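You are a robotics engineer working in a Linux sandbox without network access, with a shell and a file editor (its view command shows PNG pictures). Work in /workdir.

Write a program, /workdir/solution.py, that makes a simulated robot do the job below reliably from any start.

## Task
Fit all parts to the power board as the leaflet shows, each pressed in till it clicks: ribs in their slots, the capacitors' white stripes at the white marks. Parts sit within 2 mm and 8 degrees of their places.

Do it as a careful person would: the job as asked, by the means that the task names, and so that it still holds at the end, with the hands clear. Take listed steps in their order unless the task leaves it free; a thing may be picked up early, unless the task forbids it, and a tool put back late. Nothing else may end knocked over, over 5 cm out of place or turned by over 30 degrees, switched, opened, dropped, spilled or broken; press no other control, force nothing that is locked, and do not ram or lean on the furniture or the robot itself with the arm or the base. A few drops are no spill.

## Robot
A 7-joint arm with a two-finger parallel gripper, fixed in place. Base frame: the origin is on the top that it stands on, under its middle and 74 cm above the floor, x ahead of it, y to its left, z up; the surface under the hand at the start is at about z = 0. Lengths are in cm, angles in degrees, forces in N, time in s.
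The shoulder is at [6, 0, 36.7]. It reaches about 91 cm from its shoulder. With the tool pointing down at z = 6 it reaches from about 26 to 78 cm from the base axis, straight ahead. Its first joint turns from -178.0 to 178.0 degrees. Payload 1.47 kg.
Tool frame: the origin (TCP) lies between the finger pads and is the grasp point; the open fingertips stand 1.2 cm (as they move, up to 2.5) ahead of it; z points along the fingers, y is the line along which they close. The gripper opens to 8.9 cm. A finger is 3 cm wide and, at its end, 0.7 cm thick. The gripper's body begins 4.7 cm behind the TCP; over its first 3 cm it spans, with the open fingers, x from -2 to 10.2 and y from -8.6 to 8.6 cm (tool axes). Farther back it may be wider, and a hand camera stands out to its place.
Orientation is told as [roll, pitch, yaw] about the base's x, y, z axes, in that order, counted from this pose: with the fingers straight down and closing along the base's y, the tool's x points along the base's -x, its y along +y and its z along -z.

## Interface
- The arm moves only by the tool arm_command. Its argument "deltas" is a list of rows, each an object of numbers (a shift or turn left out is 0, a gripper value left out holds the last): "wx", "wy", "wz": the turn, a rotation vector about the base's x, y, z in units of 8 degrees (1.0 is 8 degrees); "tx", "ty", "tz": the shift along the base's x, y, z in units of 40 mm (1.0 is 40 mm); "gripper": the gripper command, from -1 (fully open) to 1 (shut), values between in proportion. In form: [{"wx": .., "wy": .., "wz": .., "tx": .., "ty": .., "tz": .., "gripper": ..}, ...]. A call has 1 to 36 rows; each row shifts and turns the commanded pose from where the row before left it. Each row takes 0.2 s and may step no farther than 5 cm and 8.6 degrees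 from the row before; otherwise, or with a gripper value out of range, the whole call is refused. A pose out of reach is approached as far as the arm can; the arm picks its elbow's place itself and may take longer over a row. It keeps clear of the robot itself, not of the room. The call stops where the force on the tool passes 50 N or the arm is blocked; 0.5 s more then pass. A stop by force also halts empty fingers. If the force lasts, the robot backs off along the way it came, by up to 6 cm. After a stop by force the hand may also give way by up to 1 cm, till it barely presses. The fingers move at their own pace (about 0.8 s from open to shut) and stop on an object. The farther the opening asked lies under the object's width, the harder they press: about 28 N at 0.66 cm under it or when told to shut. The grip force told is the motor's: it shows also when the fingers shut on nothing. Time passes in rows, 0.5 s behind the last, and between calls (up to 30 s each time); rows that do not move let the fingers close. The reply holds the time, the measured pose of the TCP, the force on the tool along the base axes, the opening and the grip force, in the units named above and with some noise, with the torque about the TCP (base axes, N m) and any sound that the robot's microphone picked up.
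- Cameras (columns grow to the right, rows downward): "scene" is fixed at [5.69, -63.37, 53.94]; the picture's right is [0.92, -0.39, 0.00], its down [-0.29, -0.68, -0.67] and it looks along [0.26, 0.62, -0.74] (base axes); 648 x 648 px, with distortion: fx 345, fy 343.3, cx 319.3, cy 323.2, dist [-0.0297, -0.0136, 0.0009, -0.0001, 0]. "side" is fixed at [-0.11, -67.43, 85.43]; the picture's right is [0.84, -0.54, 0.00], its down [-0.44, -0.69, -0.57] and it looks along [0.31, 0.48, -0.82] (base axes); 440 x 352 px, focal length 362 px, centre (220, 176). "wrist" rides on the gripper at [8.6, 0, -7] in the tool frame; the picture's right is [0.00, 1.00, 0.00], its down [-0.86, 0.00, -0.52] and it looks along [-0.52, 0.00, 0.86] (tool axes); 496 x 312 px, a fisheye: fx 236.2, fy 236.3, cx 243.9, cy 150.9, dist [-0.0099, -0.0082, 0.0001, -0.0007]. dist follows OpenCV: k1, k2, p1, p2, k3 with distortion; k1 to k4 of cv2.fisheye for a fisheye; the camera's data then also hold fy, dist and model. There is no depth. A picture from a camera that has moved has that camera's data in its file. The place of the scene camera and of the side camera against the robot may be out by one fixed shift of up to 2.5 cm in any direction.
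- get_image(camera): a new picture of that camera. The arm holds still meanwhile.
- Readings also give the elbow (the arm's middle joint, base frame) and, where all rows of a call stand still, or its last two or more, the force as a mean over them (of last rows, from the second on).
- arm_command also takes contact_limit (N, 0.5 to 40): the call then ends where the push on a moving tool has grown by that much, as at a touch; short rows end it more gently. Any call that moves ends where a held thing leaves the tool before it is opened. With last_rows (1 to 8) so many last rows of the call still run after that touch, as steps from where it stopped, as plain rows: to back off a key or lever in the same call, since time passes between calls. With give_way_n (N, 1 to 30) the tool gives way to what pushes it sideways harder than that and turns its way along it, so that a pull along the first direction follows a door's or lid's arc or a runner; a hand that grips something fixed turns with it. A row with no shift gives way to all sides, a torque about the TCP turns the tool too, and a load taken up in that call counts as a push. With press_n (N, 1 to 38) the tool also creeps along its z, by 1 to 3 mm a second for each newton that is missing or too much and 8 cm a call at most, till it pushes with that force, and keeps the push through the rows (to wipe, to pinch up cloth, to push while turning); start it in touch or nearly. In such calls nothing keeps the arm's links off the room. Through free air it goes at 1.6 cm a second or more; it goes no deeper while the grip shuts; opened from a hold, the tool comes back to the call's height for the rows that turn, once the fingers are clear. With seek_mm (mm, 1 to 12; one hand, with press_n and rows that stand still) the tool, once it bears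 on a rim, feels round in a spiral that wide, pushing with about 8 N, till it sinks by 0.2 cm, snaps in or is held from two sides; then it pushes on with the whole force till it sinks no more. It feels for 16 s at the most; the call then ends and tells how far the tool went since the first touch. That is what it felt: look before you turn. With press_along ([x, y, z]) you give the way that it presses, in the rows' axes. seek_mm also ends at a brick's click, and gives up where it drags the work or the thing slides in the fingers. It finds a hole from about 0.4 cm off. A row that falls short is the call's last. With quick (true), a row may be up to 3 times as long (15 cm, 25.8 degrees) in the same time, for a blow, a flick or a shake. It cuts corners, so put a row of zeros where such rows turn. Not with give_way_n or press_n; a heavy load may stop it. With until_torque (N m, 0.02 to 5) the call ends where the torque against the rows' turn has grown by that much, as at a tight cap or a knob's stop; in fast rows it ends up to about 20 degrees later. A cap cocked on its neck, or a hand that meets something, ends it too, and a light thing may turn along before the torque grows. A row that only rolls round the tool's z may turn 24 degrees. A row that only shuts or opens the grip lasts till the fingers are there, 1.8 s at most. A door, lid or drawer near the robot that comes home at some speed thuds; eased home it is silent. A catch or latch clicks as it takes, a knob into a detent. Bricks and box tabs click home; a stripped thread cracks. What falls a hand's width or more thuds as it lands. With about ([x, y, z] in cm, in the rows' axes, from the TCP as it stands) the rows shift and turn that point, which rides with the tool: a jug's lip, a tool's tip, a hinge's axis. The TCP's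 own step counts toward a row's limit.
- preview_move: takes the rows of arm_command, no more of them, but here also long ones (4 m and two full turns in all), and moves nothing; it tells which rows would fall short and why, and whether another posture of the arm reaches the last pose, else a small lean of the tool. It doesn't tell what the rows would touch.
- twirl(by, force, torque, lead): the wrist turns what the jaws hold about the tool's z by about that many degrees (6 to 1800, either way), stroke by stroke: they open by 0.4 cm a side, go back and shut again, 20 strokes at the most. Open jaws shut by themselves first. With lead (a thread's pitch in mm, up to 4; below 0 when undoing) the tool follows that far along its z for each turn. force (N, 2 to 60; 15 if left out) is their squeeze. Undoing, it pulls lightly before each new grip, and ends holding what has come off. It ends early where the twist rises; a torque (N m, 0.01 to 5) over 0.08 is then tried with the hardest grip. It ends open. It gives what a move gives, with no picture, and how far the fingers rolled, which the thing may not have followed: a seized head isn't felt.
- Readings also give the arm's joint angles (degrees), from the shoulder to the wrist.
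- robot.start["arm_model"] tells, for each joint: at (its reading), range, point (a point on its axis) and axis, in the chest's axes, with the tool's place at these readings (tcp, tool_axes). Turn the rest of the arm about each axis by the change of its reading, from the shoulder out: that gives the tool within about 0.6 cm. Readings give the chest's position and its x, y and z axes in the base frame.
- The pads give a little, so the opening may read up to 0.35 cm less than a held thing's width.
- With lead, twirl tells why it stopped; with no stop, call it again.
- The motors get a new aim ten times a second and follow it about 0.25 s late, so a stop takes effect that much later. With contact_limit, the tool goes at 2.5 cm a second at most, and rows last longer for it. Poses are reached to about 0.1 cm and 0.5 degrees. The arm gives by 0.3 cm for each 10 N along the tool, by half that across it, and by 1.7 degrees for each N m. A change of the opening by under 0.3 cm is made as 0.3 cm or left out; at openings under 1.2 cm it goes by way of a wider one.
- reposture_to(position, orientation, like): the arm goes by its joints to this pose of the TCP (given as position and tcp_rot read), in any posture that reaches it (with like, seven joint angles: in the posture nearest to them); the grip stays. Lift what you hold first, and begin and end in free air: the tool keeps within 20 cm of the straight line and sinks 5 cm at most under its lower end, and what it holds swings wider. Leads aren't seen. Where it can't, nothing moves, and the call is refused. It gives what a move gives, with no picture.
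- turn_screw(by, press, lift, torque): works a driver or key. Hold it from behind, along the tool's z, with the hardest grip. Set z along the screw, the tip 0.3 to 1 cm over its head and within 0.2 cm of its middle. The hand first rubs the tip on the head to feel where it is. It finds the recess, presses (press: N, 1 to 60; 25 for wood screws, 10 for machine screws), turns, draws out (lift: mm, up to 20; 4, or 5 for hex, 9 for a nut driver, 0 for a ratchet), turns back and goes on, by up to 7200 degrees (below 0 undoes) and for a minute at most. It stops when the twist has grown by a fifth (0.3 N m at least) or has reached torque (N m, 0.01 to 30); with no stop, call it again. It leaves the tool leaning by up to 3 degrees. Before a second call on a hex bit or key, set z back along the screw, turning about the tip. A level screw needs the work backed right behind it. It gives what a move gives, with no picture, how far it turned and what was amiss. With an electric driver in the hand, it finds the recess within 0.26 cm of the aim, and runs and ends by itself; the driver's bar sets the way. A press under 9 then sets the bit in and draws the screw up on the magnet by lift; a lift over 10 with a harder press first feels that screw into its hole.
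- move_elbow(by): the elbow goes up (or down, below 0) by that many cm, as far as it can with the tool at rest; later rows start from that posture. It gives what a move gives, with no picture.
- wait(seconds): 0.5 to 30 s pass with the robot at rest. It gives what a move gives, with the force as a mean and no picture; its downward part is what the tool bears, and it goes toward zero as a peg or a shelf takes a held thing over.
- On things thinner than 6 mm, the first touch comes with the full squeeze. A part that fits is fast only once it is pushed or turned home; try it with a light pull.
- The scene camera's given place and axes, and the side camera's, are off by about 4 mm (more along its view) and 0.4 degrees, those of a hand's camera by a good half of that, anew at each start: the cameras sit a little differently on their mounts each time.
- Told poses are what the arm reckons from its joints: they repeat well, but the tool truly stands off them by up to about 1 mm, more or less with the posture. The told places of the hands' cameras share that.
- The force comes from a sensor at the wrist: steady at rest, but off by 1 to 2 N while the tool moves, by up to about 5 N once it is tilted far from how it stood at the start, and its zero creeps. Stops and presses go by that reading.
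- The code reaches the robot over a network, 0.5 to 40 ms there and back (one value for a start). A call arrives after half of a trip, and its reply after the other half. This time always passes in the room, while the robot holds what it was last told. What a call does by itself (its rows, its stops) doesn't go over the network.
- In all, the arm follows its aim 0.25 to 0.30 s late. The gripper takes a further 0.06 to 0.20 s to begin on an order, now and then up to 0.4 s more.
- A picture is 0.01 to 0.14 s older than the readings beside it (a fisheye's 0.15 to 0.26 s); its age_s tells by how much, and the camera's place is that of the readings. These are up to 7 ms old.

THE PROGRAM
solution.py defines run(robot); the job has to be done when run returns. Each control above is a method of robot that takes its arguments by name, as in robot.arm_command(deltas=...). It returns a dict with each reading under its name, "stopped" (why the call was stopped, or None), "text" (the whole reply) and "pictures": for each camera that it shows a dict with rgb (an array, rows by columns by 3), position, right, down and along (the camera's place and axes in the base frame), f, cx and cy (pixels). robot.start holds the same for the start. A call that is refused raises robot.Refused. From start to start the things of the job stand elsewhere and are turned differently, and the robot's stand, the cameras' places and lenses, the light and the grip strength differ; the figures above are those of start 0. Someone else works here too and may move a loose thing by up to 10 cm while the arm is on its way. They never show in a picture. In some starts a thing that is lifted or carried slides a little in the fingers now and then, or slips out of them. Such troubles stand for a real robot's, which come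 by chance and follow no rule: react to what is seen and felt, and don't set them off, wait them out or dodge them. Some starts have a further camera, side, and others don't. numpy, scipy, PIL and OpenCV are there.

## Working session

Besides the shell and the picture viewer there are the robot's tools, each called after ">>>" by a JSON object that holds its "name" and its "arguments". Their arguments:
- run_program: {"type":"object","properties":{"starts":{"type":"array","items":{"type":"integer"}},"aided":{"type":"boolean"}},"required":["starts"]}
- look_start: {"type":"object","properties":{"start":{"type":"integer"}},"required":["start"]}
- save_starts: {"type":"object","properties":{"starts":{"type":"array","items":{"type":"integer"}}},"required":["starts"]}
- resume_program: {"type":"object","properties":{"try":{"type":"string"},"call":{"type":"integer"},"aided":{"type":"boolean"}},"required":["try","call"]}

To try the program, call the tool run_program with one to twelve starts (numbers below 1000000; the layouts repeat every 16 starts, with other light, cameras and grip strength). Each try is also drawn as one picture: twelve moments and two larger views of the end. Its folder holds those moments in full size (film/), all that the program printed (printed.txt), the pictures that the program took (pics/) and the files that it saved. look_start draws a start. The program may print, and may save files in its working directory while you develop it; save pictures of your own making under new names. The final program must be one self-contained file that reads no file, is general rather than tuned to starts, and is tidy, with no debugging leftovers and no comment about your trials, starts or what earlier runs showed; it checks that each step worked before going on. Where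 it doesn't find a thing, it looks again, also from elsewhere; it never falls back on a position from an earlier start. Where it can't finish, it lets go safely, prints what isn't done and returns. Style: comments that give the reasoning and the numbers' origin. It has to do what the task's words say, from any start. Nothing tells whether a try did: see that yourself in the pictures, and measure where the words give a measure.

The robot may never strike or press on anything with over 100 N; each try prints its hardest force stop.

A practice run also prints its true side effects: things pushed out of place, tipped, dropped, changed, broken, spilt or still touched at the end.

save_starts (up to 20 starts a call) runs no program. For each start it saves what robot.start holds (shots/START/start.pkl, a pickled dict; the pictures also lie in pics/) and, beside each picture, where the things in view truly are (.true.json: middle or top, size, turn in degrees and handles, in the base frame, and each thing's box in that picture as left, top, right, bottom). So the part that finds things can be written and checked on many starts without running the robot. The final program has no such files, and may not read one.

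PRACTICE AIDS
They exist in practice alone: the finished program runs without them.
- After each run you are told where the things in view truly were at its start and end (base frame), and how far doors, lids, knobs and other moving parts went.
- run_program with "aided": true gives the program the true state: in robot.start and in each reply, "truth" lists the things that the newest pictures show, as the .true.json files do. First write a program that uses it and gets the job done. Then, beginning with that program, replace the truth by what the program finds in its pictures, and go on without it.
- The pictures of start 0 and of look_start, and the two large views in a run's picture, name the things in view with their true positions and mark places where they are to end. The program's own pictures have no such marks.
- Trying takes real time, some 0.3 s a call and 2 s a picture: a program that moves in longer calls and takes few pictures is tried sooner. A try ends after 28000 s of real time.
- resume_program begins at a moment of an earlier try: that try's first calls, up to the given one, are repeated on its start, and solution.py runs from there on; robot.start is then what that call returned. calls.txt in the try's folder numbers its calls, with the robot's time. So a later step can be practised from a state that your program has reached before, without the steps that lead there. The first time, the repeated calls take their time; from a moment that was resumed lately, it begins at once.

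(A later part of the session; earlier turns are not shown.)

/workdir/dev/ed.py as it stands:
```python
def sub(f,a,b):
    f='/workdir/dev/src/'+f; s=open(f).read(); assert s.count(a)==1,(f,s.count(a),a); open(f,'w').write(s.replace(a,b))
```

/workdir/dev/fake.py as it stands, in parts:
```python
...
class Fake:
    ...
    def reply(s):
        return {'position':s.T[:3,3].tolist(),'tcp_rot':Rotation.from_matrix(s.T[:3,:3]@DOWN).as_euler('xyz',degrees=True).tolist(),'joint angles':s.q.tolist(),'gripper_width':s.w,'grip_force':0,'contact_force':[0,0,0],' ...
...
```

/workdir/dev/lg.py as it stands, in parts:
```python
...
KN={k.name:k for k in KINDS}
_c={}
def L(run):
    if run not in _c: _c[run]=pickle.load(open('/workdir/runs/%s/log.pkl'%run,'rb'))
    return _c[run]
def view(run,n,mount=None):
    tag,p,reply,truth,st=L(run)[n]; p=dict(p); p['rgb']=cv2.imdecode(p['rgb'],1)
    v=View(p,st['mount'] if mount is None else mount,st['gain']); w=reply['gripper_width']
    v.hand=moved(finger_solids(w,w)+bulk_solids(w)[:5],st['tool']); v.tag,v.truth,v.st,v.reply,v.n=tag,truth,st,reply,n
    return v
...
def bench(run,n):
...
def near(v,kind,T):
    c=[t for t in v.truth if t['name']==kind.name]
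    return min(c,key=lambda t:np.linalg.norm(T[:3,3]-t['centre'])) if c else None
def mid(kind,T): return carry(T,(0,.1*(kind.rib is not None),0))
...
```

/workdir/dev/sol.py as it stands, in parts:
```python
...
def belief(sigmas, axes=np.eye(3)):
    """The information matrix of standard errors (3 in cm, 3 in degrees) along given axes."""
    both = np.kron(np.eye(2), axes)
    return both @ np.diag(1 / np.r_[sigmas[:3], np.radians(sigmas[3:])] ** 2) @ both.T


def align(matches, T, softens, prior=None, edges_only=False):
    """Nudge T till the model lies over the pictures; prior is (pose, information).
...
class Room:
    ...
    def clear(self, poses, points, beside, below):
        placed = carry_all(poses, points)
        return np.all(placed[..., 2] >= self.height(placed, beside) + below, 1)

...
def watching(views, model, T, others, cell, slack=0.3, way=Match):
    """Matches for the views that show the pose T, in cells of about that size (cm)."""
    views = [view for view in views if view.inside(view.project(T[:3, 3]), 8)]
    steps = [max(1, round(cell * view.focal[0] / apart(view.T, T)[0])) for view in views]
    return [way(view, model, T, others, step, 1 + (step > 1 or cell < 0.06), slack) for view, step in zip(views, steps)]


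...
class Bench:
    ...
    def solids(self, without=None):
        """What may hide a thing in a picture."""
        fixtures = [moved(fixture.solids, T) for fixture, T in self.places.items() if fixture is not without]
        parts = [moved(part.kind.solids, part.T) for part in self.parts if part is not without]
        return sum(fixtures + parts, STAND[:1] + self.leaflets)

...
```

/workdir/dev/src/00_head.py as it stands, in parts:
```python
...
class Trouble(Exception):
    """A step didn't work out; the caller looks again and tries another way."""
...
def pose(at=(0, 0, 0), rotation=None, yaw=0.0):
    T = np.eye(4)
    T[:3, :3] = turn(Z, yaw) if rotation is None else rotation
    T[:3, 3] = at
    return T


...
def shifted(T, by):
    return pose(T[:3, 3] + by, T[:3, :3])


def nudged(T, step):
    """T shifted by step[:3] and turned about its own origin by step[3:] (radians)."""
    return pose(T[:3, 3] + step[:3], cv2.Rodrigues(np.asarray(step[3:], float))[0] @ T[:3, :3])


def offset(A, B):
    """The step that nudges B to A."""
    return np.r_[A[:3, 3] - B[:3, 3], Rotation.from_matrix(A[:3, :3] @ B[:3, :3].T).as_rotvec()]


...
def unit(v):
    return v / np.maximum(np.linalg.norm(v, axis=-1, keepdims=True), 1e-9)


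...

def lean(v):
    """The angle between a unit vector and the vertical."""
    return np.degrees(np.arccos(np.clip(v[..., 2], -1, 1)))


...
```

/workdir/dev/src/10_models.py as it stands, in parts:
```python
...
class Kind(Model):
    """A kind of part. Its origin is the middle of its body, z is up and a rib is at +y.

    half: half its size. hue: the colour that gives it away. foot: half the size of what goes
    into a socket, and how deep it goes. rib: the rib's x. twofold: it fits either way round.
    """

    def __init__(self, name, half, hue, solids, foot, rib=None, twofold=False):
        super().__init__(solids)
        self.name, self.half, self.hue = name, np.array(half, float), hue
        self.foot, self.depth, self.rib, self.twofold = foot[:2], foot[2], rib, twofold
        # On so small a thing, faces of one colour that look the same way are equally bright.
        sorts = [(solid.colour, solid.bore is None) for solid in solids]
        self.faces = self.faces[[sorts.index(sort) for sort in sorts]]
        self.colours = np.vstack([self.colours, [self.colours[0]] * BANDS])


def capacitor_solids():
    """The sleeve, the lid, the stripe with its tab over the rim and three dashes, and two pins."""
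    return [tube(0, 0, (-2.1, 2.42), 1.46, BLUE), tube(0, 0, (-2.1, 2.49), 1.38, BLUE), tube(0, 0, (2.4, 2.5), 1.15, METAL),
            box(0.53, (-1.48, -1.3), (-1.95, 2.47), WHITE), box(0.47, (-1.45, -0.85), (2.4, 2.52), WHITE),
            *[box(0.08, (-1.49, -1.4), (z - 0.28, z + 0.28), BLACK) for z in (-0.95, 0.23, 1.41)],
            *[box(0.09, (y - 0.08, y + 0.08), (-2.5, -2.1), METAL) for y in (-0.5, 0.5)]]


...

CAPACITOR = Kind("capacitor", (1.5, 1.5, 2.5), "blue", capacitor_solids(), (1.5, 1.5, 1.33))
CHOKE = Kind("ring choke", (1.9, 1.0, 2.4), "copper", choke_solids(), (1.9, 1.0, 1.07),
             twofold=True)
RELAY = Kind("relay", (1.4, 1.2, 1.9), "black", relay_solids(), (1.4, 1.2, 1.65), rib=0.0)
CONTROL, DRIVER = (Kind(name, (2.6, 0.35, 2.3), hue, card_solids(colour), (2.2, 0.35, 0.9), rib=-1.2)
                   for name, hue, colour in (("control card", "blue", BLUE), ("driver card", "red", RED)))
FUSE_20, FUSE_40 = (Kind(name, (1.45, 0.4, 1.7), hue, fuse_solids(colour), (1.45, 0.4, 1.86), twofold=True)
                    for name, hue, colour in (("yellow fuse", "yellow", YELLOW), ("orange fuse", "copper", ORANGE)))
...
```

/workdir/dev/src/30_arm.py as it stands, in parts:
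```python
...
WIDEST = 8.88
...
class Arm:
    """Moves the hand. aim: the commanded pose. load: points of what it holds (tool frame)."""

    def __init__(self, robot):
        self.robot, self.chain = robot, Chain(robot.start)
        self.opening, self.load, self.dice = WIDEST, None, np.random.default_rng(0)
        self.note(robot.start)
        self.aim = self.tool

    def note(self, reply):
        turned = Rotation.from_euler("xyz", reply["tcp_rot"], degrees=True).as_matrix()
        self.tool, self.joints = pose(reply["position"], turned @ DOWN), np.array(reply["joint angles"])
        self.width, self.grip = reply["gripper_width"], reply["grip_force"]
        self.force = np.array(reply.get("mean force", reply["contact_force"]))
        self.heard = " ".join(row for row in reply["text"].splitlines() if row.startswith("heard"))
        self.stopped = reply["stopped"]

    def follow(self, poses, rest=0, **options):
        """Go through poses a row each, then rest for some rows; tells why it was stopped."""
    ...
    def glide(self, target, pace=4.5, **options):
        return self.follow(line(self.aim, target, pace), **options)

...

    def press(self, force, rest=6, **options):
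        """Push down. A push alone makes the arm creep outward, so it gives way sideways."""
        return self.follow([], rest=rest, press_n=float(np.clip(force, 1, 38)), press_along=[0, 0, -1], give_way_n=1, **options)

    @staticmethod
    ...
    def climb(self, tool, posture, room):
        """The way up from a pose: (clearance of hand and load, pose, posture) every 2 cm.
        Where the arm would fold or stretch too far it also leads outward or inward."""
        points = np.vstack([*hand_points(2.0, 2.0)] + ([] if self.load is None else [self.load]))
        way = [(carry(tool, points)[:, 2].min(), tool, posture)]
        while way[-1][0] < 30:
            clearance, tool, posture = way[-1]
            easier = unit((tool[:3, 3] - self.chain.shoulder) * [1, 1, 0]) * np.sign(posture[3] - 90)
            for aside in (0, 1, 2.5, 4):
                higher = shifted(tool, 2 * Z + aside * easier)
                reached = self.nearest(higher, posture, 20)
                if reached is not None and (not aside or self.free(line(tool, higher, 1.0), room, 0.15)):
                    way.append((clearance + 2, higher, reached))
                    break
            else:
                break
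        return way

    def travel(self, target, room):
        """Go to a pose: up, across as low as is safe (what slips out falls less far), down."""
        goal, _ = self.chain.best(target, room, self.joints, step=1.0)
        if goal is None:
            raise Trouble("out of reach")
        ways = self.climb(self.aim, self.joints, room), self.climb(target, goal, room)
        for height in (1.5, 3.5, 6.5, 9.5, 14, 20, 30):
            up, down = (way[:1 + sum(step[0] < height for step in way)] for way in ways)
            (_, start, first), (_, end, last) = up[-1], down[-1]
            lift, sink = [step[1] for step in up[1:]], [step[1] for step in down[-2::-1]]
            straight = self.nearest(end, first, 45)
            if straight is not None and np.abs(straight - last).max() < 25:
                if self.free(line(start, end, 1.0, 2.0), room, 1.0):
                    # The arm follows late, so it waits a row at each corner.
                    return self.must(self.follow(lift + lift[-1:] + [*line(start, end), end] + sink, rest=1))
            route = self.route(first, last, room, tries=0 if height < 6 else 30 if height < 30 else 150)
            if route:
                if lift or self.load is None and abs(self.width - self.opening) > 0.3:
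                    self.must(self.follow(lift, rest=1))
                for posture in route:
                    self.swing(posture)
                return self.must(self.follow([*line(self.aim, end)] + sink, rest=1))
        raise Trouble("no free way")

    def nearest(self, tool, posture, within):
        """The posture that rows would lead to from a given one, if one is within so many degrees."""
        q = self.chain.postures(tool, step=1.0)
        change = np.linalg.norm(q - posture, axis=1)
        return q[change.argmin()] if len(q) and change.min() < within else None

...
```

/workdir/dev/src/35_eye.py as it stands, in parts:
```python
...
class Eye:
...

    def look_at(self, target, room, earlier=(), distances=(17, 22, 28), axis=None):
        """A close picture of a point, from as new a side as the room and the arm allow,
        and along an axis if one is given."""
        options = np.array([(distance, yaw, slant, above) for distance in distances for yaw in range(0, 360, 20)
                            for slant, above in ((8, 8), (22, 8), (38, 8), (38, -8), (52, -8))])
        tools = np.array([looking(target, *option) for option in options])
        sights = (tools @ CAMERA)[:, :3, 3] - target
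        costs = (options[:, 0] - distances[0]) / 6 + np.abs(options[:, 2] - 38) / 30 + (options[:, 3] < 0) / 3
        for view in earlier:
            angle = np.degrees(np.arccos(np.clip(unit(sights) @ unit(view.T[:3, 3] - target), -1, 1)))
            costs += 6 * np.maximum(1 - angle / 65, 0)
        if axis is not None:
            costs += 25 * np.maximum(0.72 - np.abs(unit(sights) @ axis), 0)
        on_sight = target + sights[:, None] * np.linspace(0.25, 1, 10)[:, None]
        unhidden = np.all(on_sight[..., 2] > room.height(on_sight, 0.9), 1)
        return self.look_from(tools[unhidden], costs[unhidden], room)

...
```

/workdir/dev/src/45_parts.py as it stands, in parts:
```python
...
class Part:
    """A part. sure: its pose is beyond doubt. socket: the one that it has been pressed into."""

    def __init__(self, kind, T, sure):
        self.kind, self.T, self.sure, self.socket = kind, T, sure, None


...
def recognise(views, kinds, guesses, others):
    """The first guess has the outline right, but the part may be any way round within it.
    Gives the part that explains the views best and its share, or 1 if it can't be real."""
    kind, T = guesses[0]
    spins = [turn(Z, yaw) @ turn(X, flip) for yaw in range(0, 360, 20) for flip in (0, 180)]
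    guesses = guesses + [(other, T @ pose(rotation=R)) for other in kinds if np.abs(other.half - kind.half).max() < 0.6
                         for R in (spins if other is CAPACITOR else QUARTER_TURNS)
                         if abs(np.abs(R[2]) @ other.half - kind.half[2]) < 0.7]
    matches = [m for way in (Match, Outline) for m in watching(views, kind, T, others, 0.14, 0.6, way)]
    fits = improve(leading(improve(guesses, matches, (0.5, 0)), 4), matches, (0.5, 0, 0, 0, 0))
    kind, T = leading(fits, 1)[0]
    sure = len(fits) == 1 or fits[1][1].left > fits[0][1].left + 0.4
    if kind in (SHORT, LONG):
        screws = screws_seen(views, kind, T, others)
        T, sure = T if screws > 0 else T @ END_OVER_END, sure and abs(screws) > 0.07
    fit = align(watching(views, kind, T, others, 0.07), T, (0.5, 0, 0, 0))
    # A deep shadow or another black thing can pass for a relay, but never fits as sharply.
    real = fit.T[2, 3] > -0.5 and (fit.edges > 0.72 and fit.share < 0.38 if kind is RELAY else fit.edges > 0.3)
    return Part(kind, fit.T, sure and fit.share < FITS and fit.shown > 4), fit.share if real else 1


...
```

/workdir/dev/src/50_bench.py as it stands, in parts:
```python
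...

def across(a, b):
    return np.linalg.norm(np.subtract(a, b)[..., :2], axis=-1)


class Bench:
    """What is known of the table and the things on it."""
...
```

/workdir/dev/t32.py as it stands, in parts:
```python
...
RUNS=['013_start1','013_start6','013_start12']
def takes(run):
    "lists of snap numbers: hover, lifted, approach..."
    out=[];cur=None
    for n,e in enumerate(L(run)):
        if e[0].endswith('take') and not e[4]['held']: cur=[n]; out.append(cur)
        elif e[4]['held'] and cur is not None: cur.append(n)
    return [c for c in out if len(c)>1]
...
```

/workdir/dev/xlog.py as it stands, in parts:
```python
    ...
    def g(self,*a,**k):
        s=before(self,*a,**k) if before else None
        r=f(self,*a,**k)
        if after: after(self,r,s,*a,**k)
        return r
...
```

```bash
cd /workdir/dev; cat > t44.py <<'E'
from lg import *
last=None
for n,e in enumerate(L('013_start6')):
    for t in e[3]:
        if 'board leaflet' in t['name']:
            c=tuple(t['centre'])
            if c!=last: print(n,e[0],e[2]['time_s'],c,'prev seen',ln if last else None)
            last=c; ln=n
E
python3 t44.py; grep -n -E "TAKE|EXAMINE" /workdir/runs/013_start6/printed.txt | cut -c1-130 | head -30
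```

```text
6 run/g/survey/look_at/look_from 29.9 (37.2, -57.1, 13.3) prev seen None
109 run/run/fill/insert/approach 780.6 (37.1, -57.3, 13.3) prev seen 7
2:  84 TAKE capacitor at [ 54. -46.   2.] cost 12.0 w 3.0 mg 0.25 lean 20->20 table lying
8: 138 EXAMINE [ 46. -10.   2.] #19-21 capac ERR[-0.02  0.07 -0.07] tilt 90/90 yaw 1 []
9: 138 TAKE capacitor at [ 46. -10.   1.] cost 7.9 w 3.0 mg 0.60 lean 30->60 ring nests up
16: 183 EXAMINE [ 56. -39.   3.] #25-27 capac ERR[-0.06  0.17 -0.  ] tilt 31/33 yaw 2 []
17: 183 TAKE capacitor at [ 56. -40.   3.] cost 5.5 w 3.0 mg 0.60 lean 1->30 ring nests up
26: 234 EXAMINE [ 60. -39.   3.] #32-34 capac ERR[-0.01  0.15 -0.01] tilt 23/24 yaw -0 []
27: 234 TAKE capacitor at [ 59. -38.   3.] cost 5.2 w 3.0 mg 0.60 lean 8->15 ring nests up
34: 280 EXAMINE [ 56. -39.   3.] #38-40 capac ERR[-0.1   0.12 -0.08] tilt 32/32 yaw -3 []
35: 280 TAKE capacitor at [ 55. -39.   4.] cost 5.3 w 3.0 mg 0.60 lean 17->15 ring nests up
44: 330 EXAMINE [ 60. -39.   3.] #45-47 capac ERR[-0.06  0.16 -0.02] tilt 0/0 yaw -2 []
45: 330 TAKE capacitor at [ 60. -39.   3.] cost 0.9 w 3.0 mg 0.60 lean 0->0 board FINAL
57: 388 EXAMINE [ 72. -43.   2.] #52-54 capac ERR[-0.04  0.15 -0.05] tilt 90/90 yaw 90 []
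58: 388 TAKE capacitor at [ 72. -44.   1.] cost 12.7 w 4.6 mg 0.60 lean 30->30 table lying
64: 425 EXAMINE [ 46. -10.   2.] #58-60 capac ERR[-0.05  0.04 -0.06] tilt 90/90 yaw -180 []
65: 425 TAKE capacitor at [ 45. -10.   1.] cost 7.9 w 3.0 mg 0.60 lean 30->60 ring nests up
72: 476 EXAMINE [ 55. -39.   3.] #64-66 capac ERR[-0.07  0.15 -0.04] tilt 38/38 yaw 4 []
73: 476 TAKE capacitor at [ 55. -40.   3.] cost 5.8 w 3.0 mg 0.60 lean 8->30 ring nests up
80: 516 EXAMINE [ 60. -39.   3.] #70-72 capac ERR[-0.06  0.14 -0.08] tilt 63/64 yaw 6 []
81: 516 TAKE capacitor at [ 59. -39.   3.] cost 6.5 w 3.0 mg 0.60 lean 33->30 ring nests up
88: 560 EXAMINE [ 55. -39.   3.] #76-78 capac ERR[-0.08  0.07 -0.12] tilt 58/60 yaw 12 []
89: 560 TAKE capacitor at [ 55. -40.   3.] cost 6.2 w 3.0 mg 0.40 lean 28->30 ring nests up
96: 608 EXAMINE [ 64. -33.   3.] #82-84 capac ERR[ 0.    0.16 -0.13] tilt 54/55 yaw 11 []
97: 608 TAKE capacitor at [ 64. -32.   3.] cost 6.1 w 3.0 mg 0.40 lean 24->30 ring nests up
108: 661 EXAMINE [ 60. -39.   3.] #90-92 capac ERR[-0.03  0.15 -0.  ] tilt 32/34 yaw -7 []
109: 661 TAKE capacitor at [ 59. -38.   3.] cost 5.3 w 3.0 mg 0.60 lean 17->15 ring nests up
116: 703 EXAMINE [ 55. -39.   3.] #96-98 capac ERR[-0.07  0.14 -0.1 ] tilt 51/52 yaw -7 []
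117: 703 TAKE capacitor at [ 55. -39.   3.] cost 5.7 w 3.0 mg 0.60 lean 21->30 ring nests up
128: 752 EXAMINE [ 60. -39.   3.] #104-106 capac ERR[-0.05  0.14  0.03] tilt 19/21 yaw 3 []
129: 752 TAKE capacitor at [ 59. -39.   4.] cost 1.3 w 3.0 mg 0.60 lean 19->0 board FINAL
142: 817 EXAMINE [ 67. -51.   2.] #111-113 capac ERR[-0.07  0.19 -0.06] tilt 90/90 yaw 90 []
```

```bash
cd /workdir/dev; cp -r src src_bak6; cat > /tmp/e.py <<'E'
from ed import sub
# ---- models: height at which the body meets the rim
sub('10_models.py','''    half: half its size. hue: the colour that gives it away. foot: half the size of what goes
    into a socket, and how deep it goes. rib: the rib's x. twofold: it fits either way round.
    """

    def __init__(self, name, half, hue, solids, foot, rib=None, twofold=False):
        super().__init__(solids)
        self.name, self.half, self.hue = name, np.array(half, float), hue
''','''    half: half its size. hue: the colour that gives it away. foot: half the size of what goes
    into a socket, and how deep it goes. pins: how far they stand out under the body.
    rib: the rib's x. twofold: it fits either way round.
    """

    def __init__(self, name, half, hue, solids, foot, pins=0.0, rib=None, twofold=False):
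        super().__init__(solids)
        self.name, self.half, self.hue, self.pins = name, np.array(half, float), hue, pins
''')
sub('10_models.py','capacitor_solids(), (1.5, 1.5, 1.33))','capacitor_solids(), (1.5, 1.5, 1.33), 0.4)')
sub('10_models.py','''(1.9, 1.0, 1.07),
             twofold=True)''','(1.9, 1.0, 1.07), 0.43, twofold=True)')
sub('10_models.py','(1.4, 1.2, 1.65), rib=0.0)','(1.4, 1.2, 1.65), 0.92, rib=0.0)')
sub('10_models.py','(1.45, 0.4, 1.86), twofold=True)','(1.45, 0.4, 1.86), 1.65, twofold=True)')
# ---- arm
sub('30_arm.py','''        self.opening, self.load, self.dice = WIDEST, None, np.random.default_rng(0)
''','''        self.opening, self.load, self.clicks, self.dice = WIDEST, None, 0, np.random.default_rng(0)
''')
sub('30_arm.py','''    """Moves the hand. aim: the commanded pose. load: points of what it holds (tool frame)."""
''','''    """Moves the hand. aim: the commanded pose. load: points of what it holds (tool frame).
    clicks: how many the microphone has heard. zero: what the force sensor reads in free air."""
''')
sub('30_arm.py','''        self.aim = self.tool

    def note''','''        self.aim, self.zero = self.tool, self.force

    def note''')
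sub('30_arm.py','''        self.heard = " ".join(row for row in reply["text"].splitlines() if row.startswith("heard"))
''','''        self.clicks += any(row.startswith("heard") and ("snap" in row or "click" in row)
                           for row in reply["text"].splitlines())
''')
sub('30_arm.py','''    def press(self, force, rest=6, **options):
        """Push down. A push alone makes the arm creep outward, so it gives way sideways."""
        return self.follow([], rest=rest, press_n=float(np.clip(force, 1, 38)), press_along=[0, 0, -1], give_way_n=1, **options)
''','''    def press(self, force, **options):
        """Push down gently, giving way sideways so that a part can follow its socket."""
        force = float(np.clip(self.zero[2] + force, 1, 38))
        return self.follow([], rest=6, press_n=force, press_along=[0, 0, -1], give_way_n=1, **options)

    def seek(self, force, width):
        """Feel round for a hole, width mm wide; tells whether the part has sunk into one."""
        clicks, stopped = self.clicks, self.press(force, seek_mm=width)
        if not stopped:
            self.press(1)
        return self.clicks > clicks or "sank" in (stopped or "")

    def bear_down(self, force, lowest):
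        """Push straight down till a click, or up to a force, or till the tool is as low as that.

        The arm gives by 1 cm for 13 N and creeps outward by half as much, which would tip a
        part over. So it goes in steps that allow for this, each making good the last one's
        drift and yielding by 1 cm for 30 N from the side.
        """
        start, clicks = self.tool, self.clicks
        down = -Z - 0.5 * unit((start[:3, 3] - self.chain.shoulder) * [1, 1, 0])
        for _ in range(20):
            felt = self.force - self.zero
            if self.clicks > clicks or felt[2] > force or self.tool[2, 3] < lowest:
                break
            step = offset(start, self.tool) * [0.7, 0.7, 0, 0.7, 0.7, 0.7]
            step[:3] += felt * [0.7, 0.7, 0] / 30 + down * np.clip((force - felt[2]) / 25, 0.15, 0.4)
            if self.follow([nudged(self.aim, step)], rest=2):
                break
        self.glide(self.tool, pace=1.0, rest=1)
''')
sub('30_arm.py','reached = self.nearest(higher, posture, 20)','reached = self.nearest(higher, posture, 35)')
sub('30_arm.py','''    def travel(self, target, room):
        """Go to a pose: up, across as low as is safe (what slips out falls less far), down."""
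''','''    def travel(self, target, room, lifts=2):
        """Go to a pose: up, across as low as is safe (what slips out falls less far), down."""
''')
sub('30_arm.py','''        raise Trouble("no free way")
''','''        if not lifts or ways[0][-1][0] >= 30:
            raise Trouble("no free way")
        # Near the ends of its joints the robot may still find a way up that climb doesn't.
        self.glide(shifted(self.tool, 4 * Z), pace=1.0, rest=1)
        self.aim = self.tool
        return self.travel(target, room, lifts - 1)
''')
# ---- eye
sub('35_eye.py','''    def look_at(self, target, room, earlier=(), distances=(17, 22, 28), axis=None):
        """A close picture of a point, from as new a side as the room and the arm allow,
        and along an axis if one is given."""''','''    def look_at(self, target, room, earlier=(), distances=(17, 22, 28), sides=(), within=0):
        """A close picture of a point, from as new a side as the room and the arm allow;
        if sides are given, from within so many degrees of one of these directions."""''')
sub('35_eye.py','''            angle = np.degrees(np.arccos(np.clip(unit(sights) @ unit(view.T[:3, 3] - target), -1, 1)))
            costs += 6 * np.maximum(1 - angle / 65, 0)
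        if axis is not None:
            costs += 25 * np.maximum(0.72 - np.abs(unit(sights) @ axis), 0)
''','''            costs += 6 * np.maximum(1 - between(sights, view.T[:3, 3] - target) / 65, 0)
        if len(sides):
            costs += np.maximum(np.min([between(sights, side) for side in sides], 0) - within, 0) / 3
''')
sub('00_head.py','''def lean(v):
    """The angle between a unit vector and the vertical."""
    return np.degrees(np.arccos(np.clip(v[..., 2], -1, 1)))
''','''def between(a, b):
    """The angle between two directions."""
    return np.degrees(np.arccos(np.clip(np.sum(unit(a) * unit(b), -1), -1, 1)))


def lean(v):
    return between(v, Z)


def across(a, b):
    """The distance between two places, as seen from above."""
    return np.linalg.norm(np.subtract(a, b)[..., :2], axis=-1)
''')
sub('50_bench.py','''def across(a, b):
    return np.linalg.norm(np.subtract(a, b)[..., :2], axis=-1)


''','')
# ---- parts
sub('45_parts.py','''    """A part. sure: its pose is beyond doubt. socket: the one that it has been pressed into."""

    def __init__(self, kind, T, sure):
        self.kind, self.T, self.sure, self.socket = kind, T, sure, None
''','''    """A part. sure: what it is and which way round are beyond doubt. studied: it's known well
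    enough to be taken. doubted: how often a last look hasn't borne that out. socket: the
    one that it has been pressed into."""

    def __init__(self, kind, T, sure):
        self.kind, self.T, self.sure = kind, T, sure
        self.studied, self.doubted, self.socket = False, 0, None
''')
sub('45_parts.py','real = fit.T[2, 3] > -0.5 and (','real = -0.5 < fit.T[2, 3] < 8.5 and (')
open('/workdir/dev/src/45_parts.py','a').write('''

UNTURNED = belief([0.5, 0.5, 0.5, 0.05, 0.05, 0.05])
CLOSING_IN = (2, 1, 1, 0.5, 0, 0, 0)


def weighed(view, believed, seen, spread):
    """The shift from a believed place, whose covariance is spread, that one picture warrants;
    and how far the two lie apart across the line of sight. Along that line a picture tells next
    to nothing: a part that looks 3 % small seems 0.4 cm further off."""
    sight, shift = unit(believed - view.T[:3, 3]), seen - believed
    noise = 0.08 ** 2 * np.eye(3) + 0.8 ** 2 * np.outer(sight, sight)
    return spread @ np.linalg.solve(spread + noise, shift), np.linalg.norm(np.cross(sight, shift))
''')
E
PYTHONPATH=. python3 /tmp/e.py; python3 build.py; cat t32.py | head -40
```

```text
from lg import *
RUNS=['013_start1','013_start6','013_start12']
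def takes(run):
    "lists of snap numbers: hover, lifted, approach..."
    out=[];cur=None
    for n,e in enumerate(L(run)):
        if e[0].endswith('take') and not e[4]['held']: cur=[n]; out.append(cur)
        elif e[4]['held'] and cur is not None: cur.append(n)
    return [c for c in out if len(c)>1]
if __name__=='__main__':
  for run in RUNS:
    o=[]
    for c in takes(run):
        k=KN[L(run)[c[1]][4]['held']]; P=[]
        for n in c[1:]:
            e=L(run)[n]; T=e[4]['tool']@e[4]['hold']; ts=[t for t in e[3] if t['name']==k.name]
            if not ts: continue
            t=min(ts,key=lambda t:np.linalg.norm(T[:3,3]-t['centre'])); P.append(carry(inverse(e[4]['tool']),t['centre']))
        if len(P)>1: o.append(P[1]-P[0])
    o=np.array(o); print(run,len(o),'rms',np.sqrt((o**2).mean(0)),'max',np.abs(o).max(0))
```

```bash
cd /workdir/dev; cat > t45.py <<'E'
from lg import *
from t32 import *
import lg
for run in RUNS:
    m0=L(run)[18][4]['mount']
    for c in takes(run):
        n=c[0]
        if run=='013_start6' and n>275 or run=='013_start1' and n>261: continue
        v=view(run,n); b=bench(run,n); k=KN[L(run)[c[1]][4]['held']]
        p=min([p for p in b.parts if p.kind is k],key=lambda p:np.linalg.norm(p.T[:3,3]-v.st['tool'][:3,3]))
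        oth=b.solids(without=p)
        f=align(watching([v],k,p.T,oth,.05,.6),p.T,CLOSING_IN,(p.T,UNTURNED))
        sh,aside=weighed(v,p.T[:3,3],f.T[:3,3],np.diag([.12,.12,.04])**2)
        tr=np.array(near(v,k,p.T)['centre']); 
        T2=shifted(p.T,unit(np.cross(v.T[:3,2],Z))*2.0); g=align(watching([v],k,T2,oth,.05,.6),T2,CLOSING_IN,(T2,UNTURNED))
        T3=shifted(p.T,-unit(np.cross(v.T[:3,2],Z))*6.0); mm=watching([v],k,T3,oth,.05,.6); h=align(mm,T3,CLOSING_IN,(T3,UNTURNED)) if mm else g
        print('%s %3d %-6s sh %.2f e %.2f shown %4.1f aside %.2f along %5.2f'%(run[-2:],n,k.name[:6],f.share,f.edges,f.shown,aside,(f.T-p.T)[:3,3]@unit(p.T[:3,3]-v.T[:3,3])),'err',(mid(k,p.T)-tr).round(2)[:2],(mid(k,p.T)+sh-tr).round(2)[:2],'| 2cm %.2f %.2f %.1f'%(g.share,g.edges,weighed(v,T2[:3,3],g.T[:3,3],np.eye(3))[1]),'| 6cm %.2f %.2f'%(h.share,h.edges))
    lg._c.clear()
E
python3 t45.py
```

```text
t1  17 capaci sh 0.38 e 0.86 shown 10.4 aside 0.11 along  0.06 err [-0.01 -0.05] [ 0.07 -0.03] | 2cm 0.34 0.90 0.4 | 6cm 1.73 0.20
t1  23 capaci sh 0.27 e 0.89 shown 11.0 aside 0.06 along -0.11 err [-0.09 -0.05] [-0.1  -0.09] | 2cm 1.08 0.19 0.1 | 6cm 1.25 0.26
t1  29 capaci sh 0.17 e 0.90 shown  7.2 aside 0.05 along -0.05 err [-0.13 -0.07] [-0.11 -0.09] | 2cm 0.85 0.42 1.1 | 6cm 2.19 0.46
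t1  34 capaci sh 0.45 e 0.84 shown 10.2 aside 0.21 along  0.52 err [-0.02 -0.18] [-0.16 -0.2 ] | 2cm 0.81 0.30 1.4 | 6cm 2.28 0.13
t1  40 capaci sh 0.34 e 0.89 shown 11.6 aside 0.09 along  0.01 err [-0.17 -0.13] [-0.23 -0.13] | 2cm 1.29 0.05 0.3 | 6cm 7.29 0.10
t1  46 capaci sh 0.25 e 0.91 shown  8.0 aside 0.06 along  0.00 err [-0.11 -0.16] [-0.12 -0.12] | 2cm 1.08 0.10 0.1 | 6cm 1.19 0.29
t1  53 capaci sh 0.41 e 0.72 shown  7.7 aside 0.18 along  0.63 err [-0.1 -0.2] [-0.04 -0.1 ] | 2cm 0.70 0.38 0.5 | 6cm 4.74 0.24
t1  59 capaci sh 0.25 e 0.86 shown 10.3 aside 0.16 along  0.45 err [-0.16 -0.02] [-0.14  0.08] | 2cm 0.99 0.11 0.6 | 6cm 1.42 0.76
t1  66 capaci sh 0.32 e 0.68 shown  9.5 aside 0.01 along  0.06 err [-0.22 -0.05] [-0.22 -0.05] | 2cm 1.40 0.33 0.9 | 6cm 3.46 0.15
t1  90 capaci sh 0.51 e 0.50 shown  5.5 aside 0.15 along  0.54 err [-0.06 -0.03] [-0.15 -0.05] | 2cm 0.85 0.39 0.6 | 6cm 1.20 0.23
t1  97 capaci sh 0.21 e 0.82 shown 10.3 aside 0.14 along  0.35 err [-0.13 -0.2 ] [-0.21 -0.27] | 2cm 1.11 0.20 0.2 | 6cm 1.06 -0.05
t1 104 capaci sh 0.26 e 0.86 shown  6.9 aside 0.03 along  0.07 err [-0.09 -0.13] [-0.09 -0.15] | 2cm 0.96 0.12 0.1 | 6cm 1.21 0.44
t1 108 capaci sh 0.20 e 0.71 shown  9.2 aside 0.17 along  0.35 err [-0.09  0.1 ] [-0.08 -0.02] | 2cm 0.45 0.59 1.1 | 6cm 4.81 0.13
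t1 114 capaci sh 0.22 e 0.74 shown  9.0 aside 0.11 along  0.41 err [-0.15 -0.04] [-0.16  0.03] | 2cm 0.87 0.40 0.3 | 6cm 5.60 0.17
t1 122 capaci sh 0.32 e 0.74 shown  5.6 aside 0.08 along  0.05 err [-0.19 -0.05] [-0.14 -0.06] | 2cm 1.39 0.18 0.4 | 6cm 2.32 0.12
t1 163 capaci sh 0.30 e 0.72 shown  7.3 aside 0.09 along -0.15 err [-0.14 -0.12] [-0.12 -0.07] | 2cm 1.09 0.35 0.4 | 6cm 1.70 0.22
t1 169 capaci sh 0.24 e 0.88 shown  7.7 aside 0.07 along -0.09 err [-0.03 -0.06] [-0.01 -0.11] | 2cm 1.10 0.38 0.4 | 6cm 1.14 0.43
t1 182 ring c sh 0.30 e 0.74 shown  7.7 aside 0.21 along  0.06 err [-0.05 -0.14] [-0.11 -0.01] | 2cm 1.01 0.19 0.3 | 6cm 1.21 0.94
t1 185 ring c sh 0.34 e 0.66 shown  6.6 aside 0.39 along -0.22 err [-0.2 -0.5] [-0.19 -0.23] | 2cm 1.29 0.16 1.4 | 6cm 2.06 0.33
t1 211 ring c sh 0.30 e 0.72 shown  5.7 aside 0.04 along -0.77 err [-0.08 -0.04] [-0.11 -0.06] | 2cm 0.49 0.44 1.1 | 6cm 1.20 0.33
t1 218 relay  sh 0.23 e 0.95 shown  5.9 aside 0.13 along  0.13 err [-0.04 -0.17] [-0.03 -0.08] | 2cm 0.55 0.76 0.5 | 6cm 9.38 0.06
t1 224 relay  sh 0.13 e 0.97 shown  7.9 aside 0.21 along  0.02 err [-0.04 -0.1 ] [-0.06  0.05] | 2cm 0.72 0.82 0.4 | 6cm 1.00 0.64
t1 227 relay  sh 0.31 e 0.77 shown  8.6 aside 0.12 along -0.03 err [-0.3 -0.2] [-0.22 -0.19] | 2cm 1.07 0.22 1.4 | 6cm 1.67 0.12
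t1 234 relay  sh 0.27 e 0.79 shown  8.7 aside 0.13 along  0.02 err [-0.1  -0.08] [-0.06 -0.16] | 2cm 1.05 0.21 1.6 | 6cm 6.85 0.20
t1 238 relay  sh 0.28 e 0.52 shown  8.2 aside 0.32 along  0.09 err [0.  0.2] [-0.05 -0.02] | 2cm 0.78 0.23 1.2 | 6cm 4.85 0.20
t6  16 capaci sh 0.39 e 0.43 shown  6.7 aside 0.09 along  0.96 err [ 0.12 -0.02] [0.07 0.01] | 2cm 0.60 0.12 0.9 | 6cm 0.87 0.50
t6  22 capaci sh 0.50 e 0.45 shown  4.9 aside 0.07 along -0.01 err [-0.02  0.07] [-0.06  0.07] | 2cm 0.99 0.15 1.1 | 6cm 1.15 0.62
t6  28 capaci sh 0.11 e 0.96 shown  5.4 aside 0.04 along -0.08 err [-0.06  0.17] [-0.05  0.14] | 2cm 1.21 0.07 0.4 | 6cm 0.84 0.51
t6  35 capaci sh 0.20 e 0.90 shown  9.6 aside 0.03 along -0.02 err [-0.01  0.15] [-0.03  0.15] | 2cm 1.44 0.21 0.3 | 6cm 1.64 0.12
t6  41 capaci sh 0.28 e 0.88 shown  6.0 aside 0.05 along -0.01 err [-0.1   0.12] [-0.08  0.15] | 2cm 0.95 0.32 0.4 | 6cm 1.00 0.21
t6  48 capaci sh 0.18 e 0.89 shown  6.2 aside 0.02 along -0.11 err [-0.06  0.16] [-0.06  0.17] | 2cm 1.65 0.11 0.0 | 6cm 2.00 0.23
t6  55 capaci sh 0.14 e 0.87 shown  8.5 aside 0.08 along  0.42 err [-0.04  0.15] [-0.07  0.1 ] | 2cm 0.18 0.79 1.9 | 6cm 2.47 0.33
t6  61 capaci sh 0.43 e 0.56 shown  5.8 aside 0.04 along  0.08 err [-0.05  0.04] [-0.08  0.04] | 2cm 1.24 0.11 0.8 | 6cm 1.00 0.60
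t6  67 capaci sh 0.17 e 0.86 shown  9.9 aside 0.04 along  0.09 err [-0.07  0.15] [-0.05  0.14] | 2cm 1.42 0.39 0.6 | 6cm 1.45 -0.01
t6  73 capaci sh 0.23 e 0.84 shown 10.2 aside 0.09 along  0.20 err [-0.06  0.14] [-0.05  0.08] | 2cm 1.15 0.12 0.1 | 6cm 1.27 0.40
t6  79 capaci sh 0.23 e 0.82 shown  9.8 aside 0.09 along  0.25 err [-0.08  0.07] [-0.07  0.  ] | 2cm 1.07 0.42 0.8 | 6cm 1.68 0.04
t6  85 capaci sh 0.16 e 0.81 shown  4.9 aside 0.04 along -0.07 err [0.   0.16] [-0.01  0.14] | 2cm 1.03 0.20 0.2 | 6cm 1.10 0.30
t6  93 capaci sh 0.19 e 0.85 shown  8.6 aside 0.02 along -0.21 err [-0.03  0.15] [-0.04  0.16] | 2cm 1.33 0.11 0.3 | 6cm 2.09 0.18
t6  99 capaci sh 0.12 e 0.92 shown  4.8 aside 0.04 along -0.06 err [-0.07  0.14] [-0.05  0.15] | 2cm 0.94 0.26 0.5 | 6cm 1.09 0.25
t6 107 capaci sh 0.15 e 0.87 shown  8.2 aside 0.03 along -0.07 err [-0.05  0.14] [-0.05  0.16] | 2cm 1.87 0.24 0.3 | 6cm 4.45 0.11
t6 114 capaci sh 0.15 e 0.66 shown  5.9 aside 0.08 along  0.30 err [-0.07  0.19] [-0.04  0.23] | 2cm 0.22 0.41 1.7 | 6cm 10.28 0.13
t6 144 capaci sh 0.23 e 0.69 shown  8.9 aside 0.16 along  0.51 err [0.03 0.09] [0.13 0.04] | 2cm 0.71 0.15 1.1 | 6cm 0.82 0.49
t6 150 capaci sh 0.26 e 0.79 shown  9.8 aside 0.08 along  0.27 err [-0.09  0.15] [-0.1   0.09] | 2cm 1.25 0.39 0.4 | 6cm 1.80 0.06
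t6 157 capaci sh 0.15 e 0.87 shown  8.1 aside 0.03 along -0.02 err [-0.04  0.07] [-0.06  0.08] | 2cm 0.78 0.18 0.8 | 6cm 3.06 0.15
t6 163 capaci sh 0.32 e 0.77 shown  8.6 aside 0.10 along  0.33 err [-0.1   0.17] [-0.16  0.19] | 2cm 0.69 0.15 1.0 | 6cm 10.02 0.60
t6 171 capaci sh 0.22 e 0.88 shown  7.1 aside 0.01 along -0.16 err [-0.02  0.06] [-0.01  0.07] | 2cm 1.28 0.12 0.7 | 6cm 1.55 0.12
t6 179 capaci sh 0.16 e 0.92 shown  7.1 aside 0.05 along  0.00 err [-0.    0.05] [-0.04  0.04] | 2cm 0.93 0.33 0.3 | 6cm 0.80 0.22
t6 183 ring c sh 0.44 e 0.67 shown  7.7 aside 0.16 along  0.22 err [ 0.07 -0.01] [-0.03  0.05] | 2cm 0.99 0.33 0.5 | 6cm 2.78 0.31
t6 207 ring c sh 0.20 e 0.64 shown  9.4 aside 0.11 along  0.14 err [-0.01  0.05] [-0.01  0.13] | 2cm 1.10 0.19 1.1 | 6cm 12.74 0.12
t6 213 ring c sh 0.33 e 0.73 shown  8.9 aside 0.05 along -0.02 err [-0.09  0.1 ] [-0.06  0.11] | 2cm 1.13 0.51 0.3 | 6cm 17.63 -0.04
t6 217 ring c sh 0.34 e 0.62 shown  5.2 aside 0.32 along -0.23 err [-0.4  0. ] [-0.22  0.13] | 2cm 0.40 0.58 1.8 | 6cm 8.57 0.09
t6 226 relay  sh 0.14 e 0.97 shown  6.8 aside 0.10 along -0.00 err [-0.03  0.21] [-0.1   0.21] | 2cm 0.63 0.91 0.4 | 6cm 15.08 0.04
t6 230 relay  sh 0.26 e 0.73 shown  7.2 aside 0.30 along -0.25 err [-0.51 -0.05] [-0.33  0.06] | 2cm 0.74 0.33 0.7 | 6cm 1.56 0.32
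t6 237 relay  sh 0.14 e 0.91 shown  8.9 aside 0.05 along -0.01 err [-0.    0.06] [0.01 0.03] | 2cm 1.13 0.51 0.6 | 6cm 8.77 0.05
t6 240 relay  sh 0.21 e 0.70 shown  7.2 aside 0.16 along -0.11 err [0.  0.1] [-0.11  0.1 ] | 2cm 0.71 0.11 1.0 | 6cm 5.38 0.07
t6 244 contro sh 0.48 e 0.72 shown  1.9 aside 0.16 along -0.44 err [-0.05 -0.09] [-0.04  0.02] | 2cm 1.63 0.25 1.1 | 6cm 10.00 0.06
t6 248 driver sh 0.44 e 0.74 shown  2.2 aside 0.12 along -0.68 err [-0.06  0.03] [-0.04  0.12] | 2cm 2.17 0.12 2.7 | 6cm 9.15 0.26
12  15 capaci sh 0.22 e 0.87 shown  5.7 aside 0.08 along  0.12 err [-0.11  0.01] [-0.16 -0.01] | 2cm 0.51 0.44 0.4 | 6cm 1.40 0.13
12  20 capaci sh 0.34 e 0.68 shown  5.3 aside 0.02 along  0.53 err [ 0.05 -0.01] [ 0.05 -0.03] | 2cm 0.86 0.31 0.2 | 6cm 0.75 0.08
12  26 capaci sh 0.29 e 0.79 shown  9.8 aside 0.13 along  0.38 err [-0.09  0.08] [-0.1   0.17] | 2cm 0.69 0.13 1.5 | 6cm 1.40 0.04
12  34 capaci sh 0.25 e 0.89 shown  6.6 aside 0.08 along  0.05 err [-0.04  0.04] [-0.01 -0.01] | 2cm 1.31 0.08 0.6 | 6cm 1.00 0.22
12  38 capaci sh 0.16 e 0.79 shown  5.8 aside 0.11 along  0.11 err [0.02 0.05] [0.01 0.13] | 2cm 0.49 0.45 0.3 | 6cm 4.76 0.14
12  44 capaci sh 0.31 e 0.77 shown  9.9 aside 0.07 along  0.43 err [-0.01 -0.14] [-0.03 -0.18] | 2cm 0.54 0.12 1.5 | 6cm 8.98 0.05
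12  50 capaci sh 0.23 e 0.87 shown  5.8 aside 0.10 along  0.02 err [-0.02  0.  ] [-0.02 -0.07] | 2cm 1.00 0.30 0.2 | 6cm 0.74 0.31
12  57 capaci sh 0.32 e 0.69 shown  7.8 aside 0.02 along  0.55 err [-0.11 -0.16] [-0.11 -0.14] | 2cm 0.83 0.15 0.9 | 6cm 6.61 0.05
12  64 capaci sh 0.16 e 0.92 shown  7.3 aside 0.05 along  0.06 err [-0.01 -0.01] [ 0.02 -0.03] | 2cm 1.17 0.19 0.6 | 6cm 0.97 0.17
12  70 ring c sh 0.15 e 0.74 shown  7.6 aside 0.04 along  0.10 err [-0.01 -0.05] [ 0.   -0.02] | 2cm 0.82 0.11 0.1 | 6cm 1.31 0.26
12  76 ring c sh 0.32 e 0.74 shown  8.8 aside 0.10 along  0.05 err [0.   0.03] [ 0.01 -0.04] | 2cm 1.11 0.42 0.3 | 6cm 12.97 0.01
12  80 ring c sh 0.28 e 0.64 shown  4.9 aside 0.32 along -0.26 err [-0.3  0.2] [-0.13  0.06] | 2cm 1.94 0.19 0.4 | 6cm 10.92 0.08
12  85 relay  sh 0.15 e 0.95 shown  6.7 aside 0.01 along -0.04 err [-0.04  0.01] [-0.05  0.  ] | 2cm 0.68 0.57 0.4 | 6cm 0.39 0.32
12  92 relay  sh 0.24 e 0.96 shown  5.6 aside 0.16 along -0.02 err [ 0.04 -0.01] [ 0.09 -0.11] | 2cm 0.55 0.83 0.4 | 6cm 10.34 -0.01
12  96 relay  sh 0.22 e 0.74 shown  6.7 aside 0.21 along -0.20 err [-0.31  0.05] [-0.17  0.01] | 2cm 0.86 0.20 0.6 | 6cm 1.46 0.28
12 103 relay  sh 0.24 e 0.95 shown  5.5 aside 0.12 along -0.01 err [-0.03 -0.  ] [-0.04  0.08] | 2cm 0.50 0.83 0.3 | 6cm 11.80 0.11
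```

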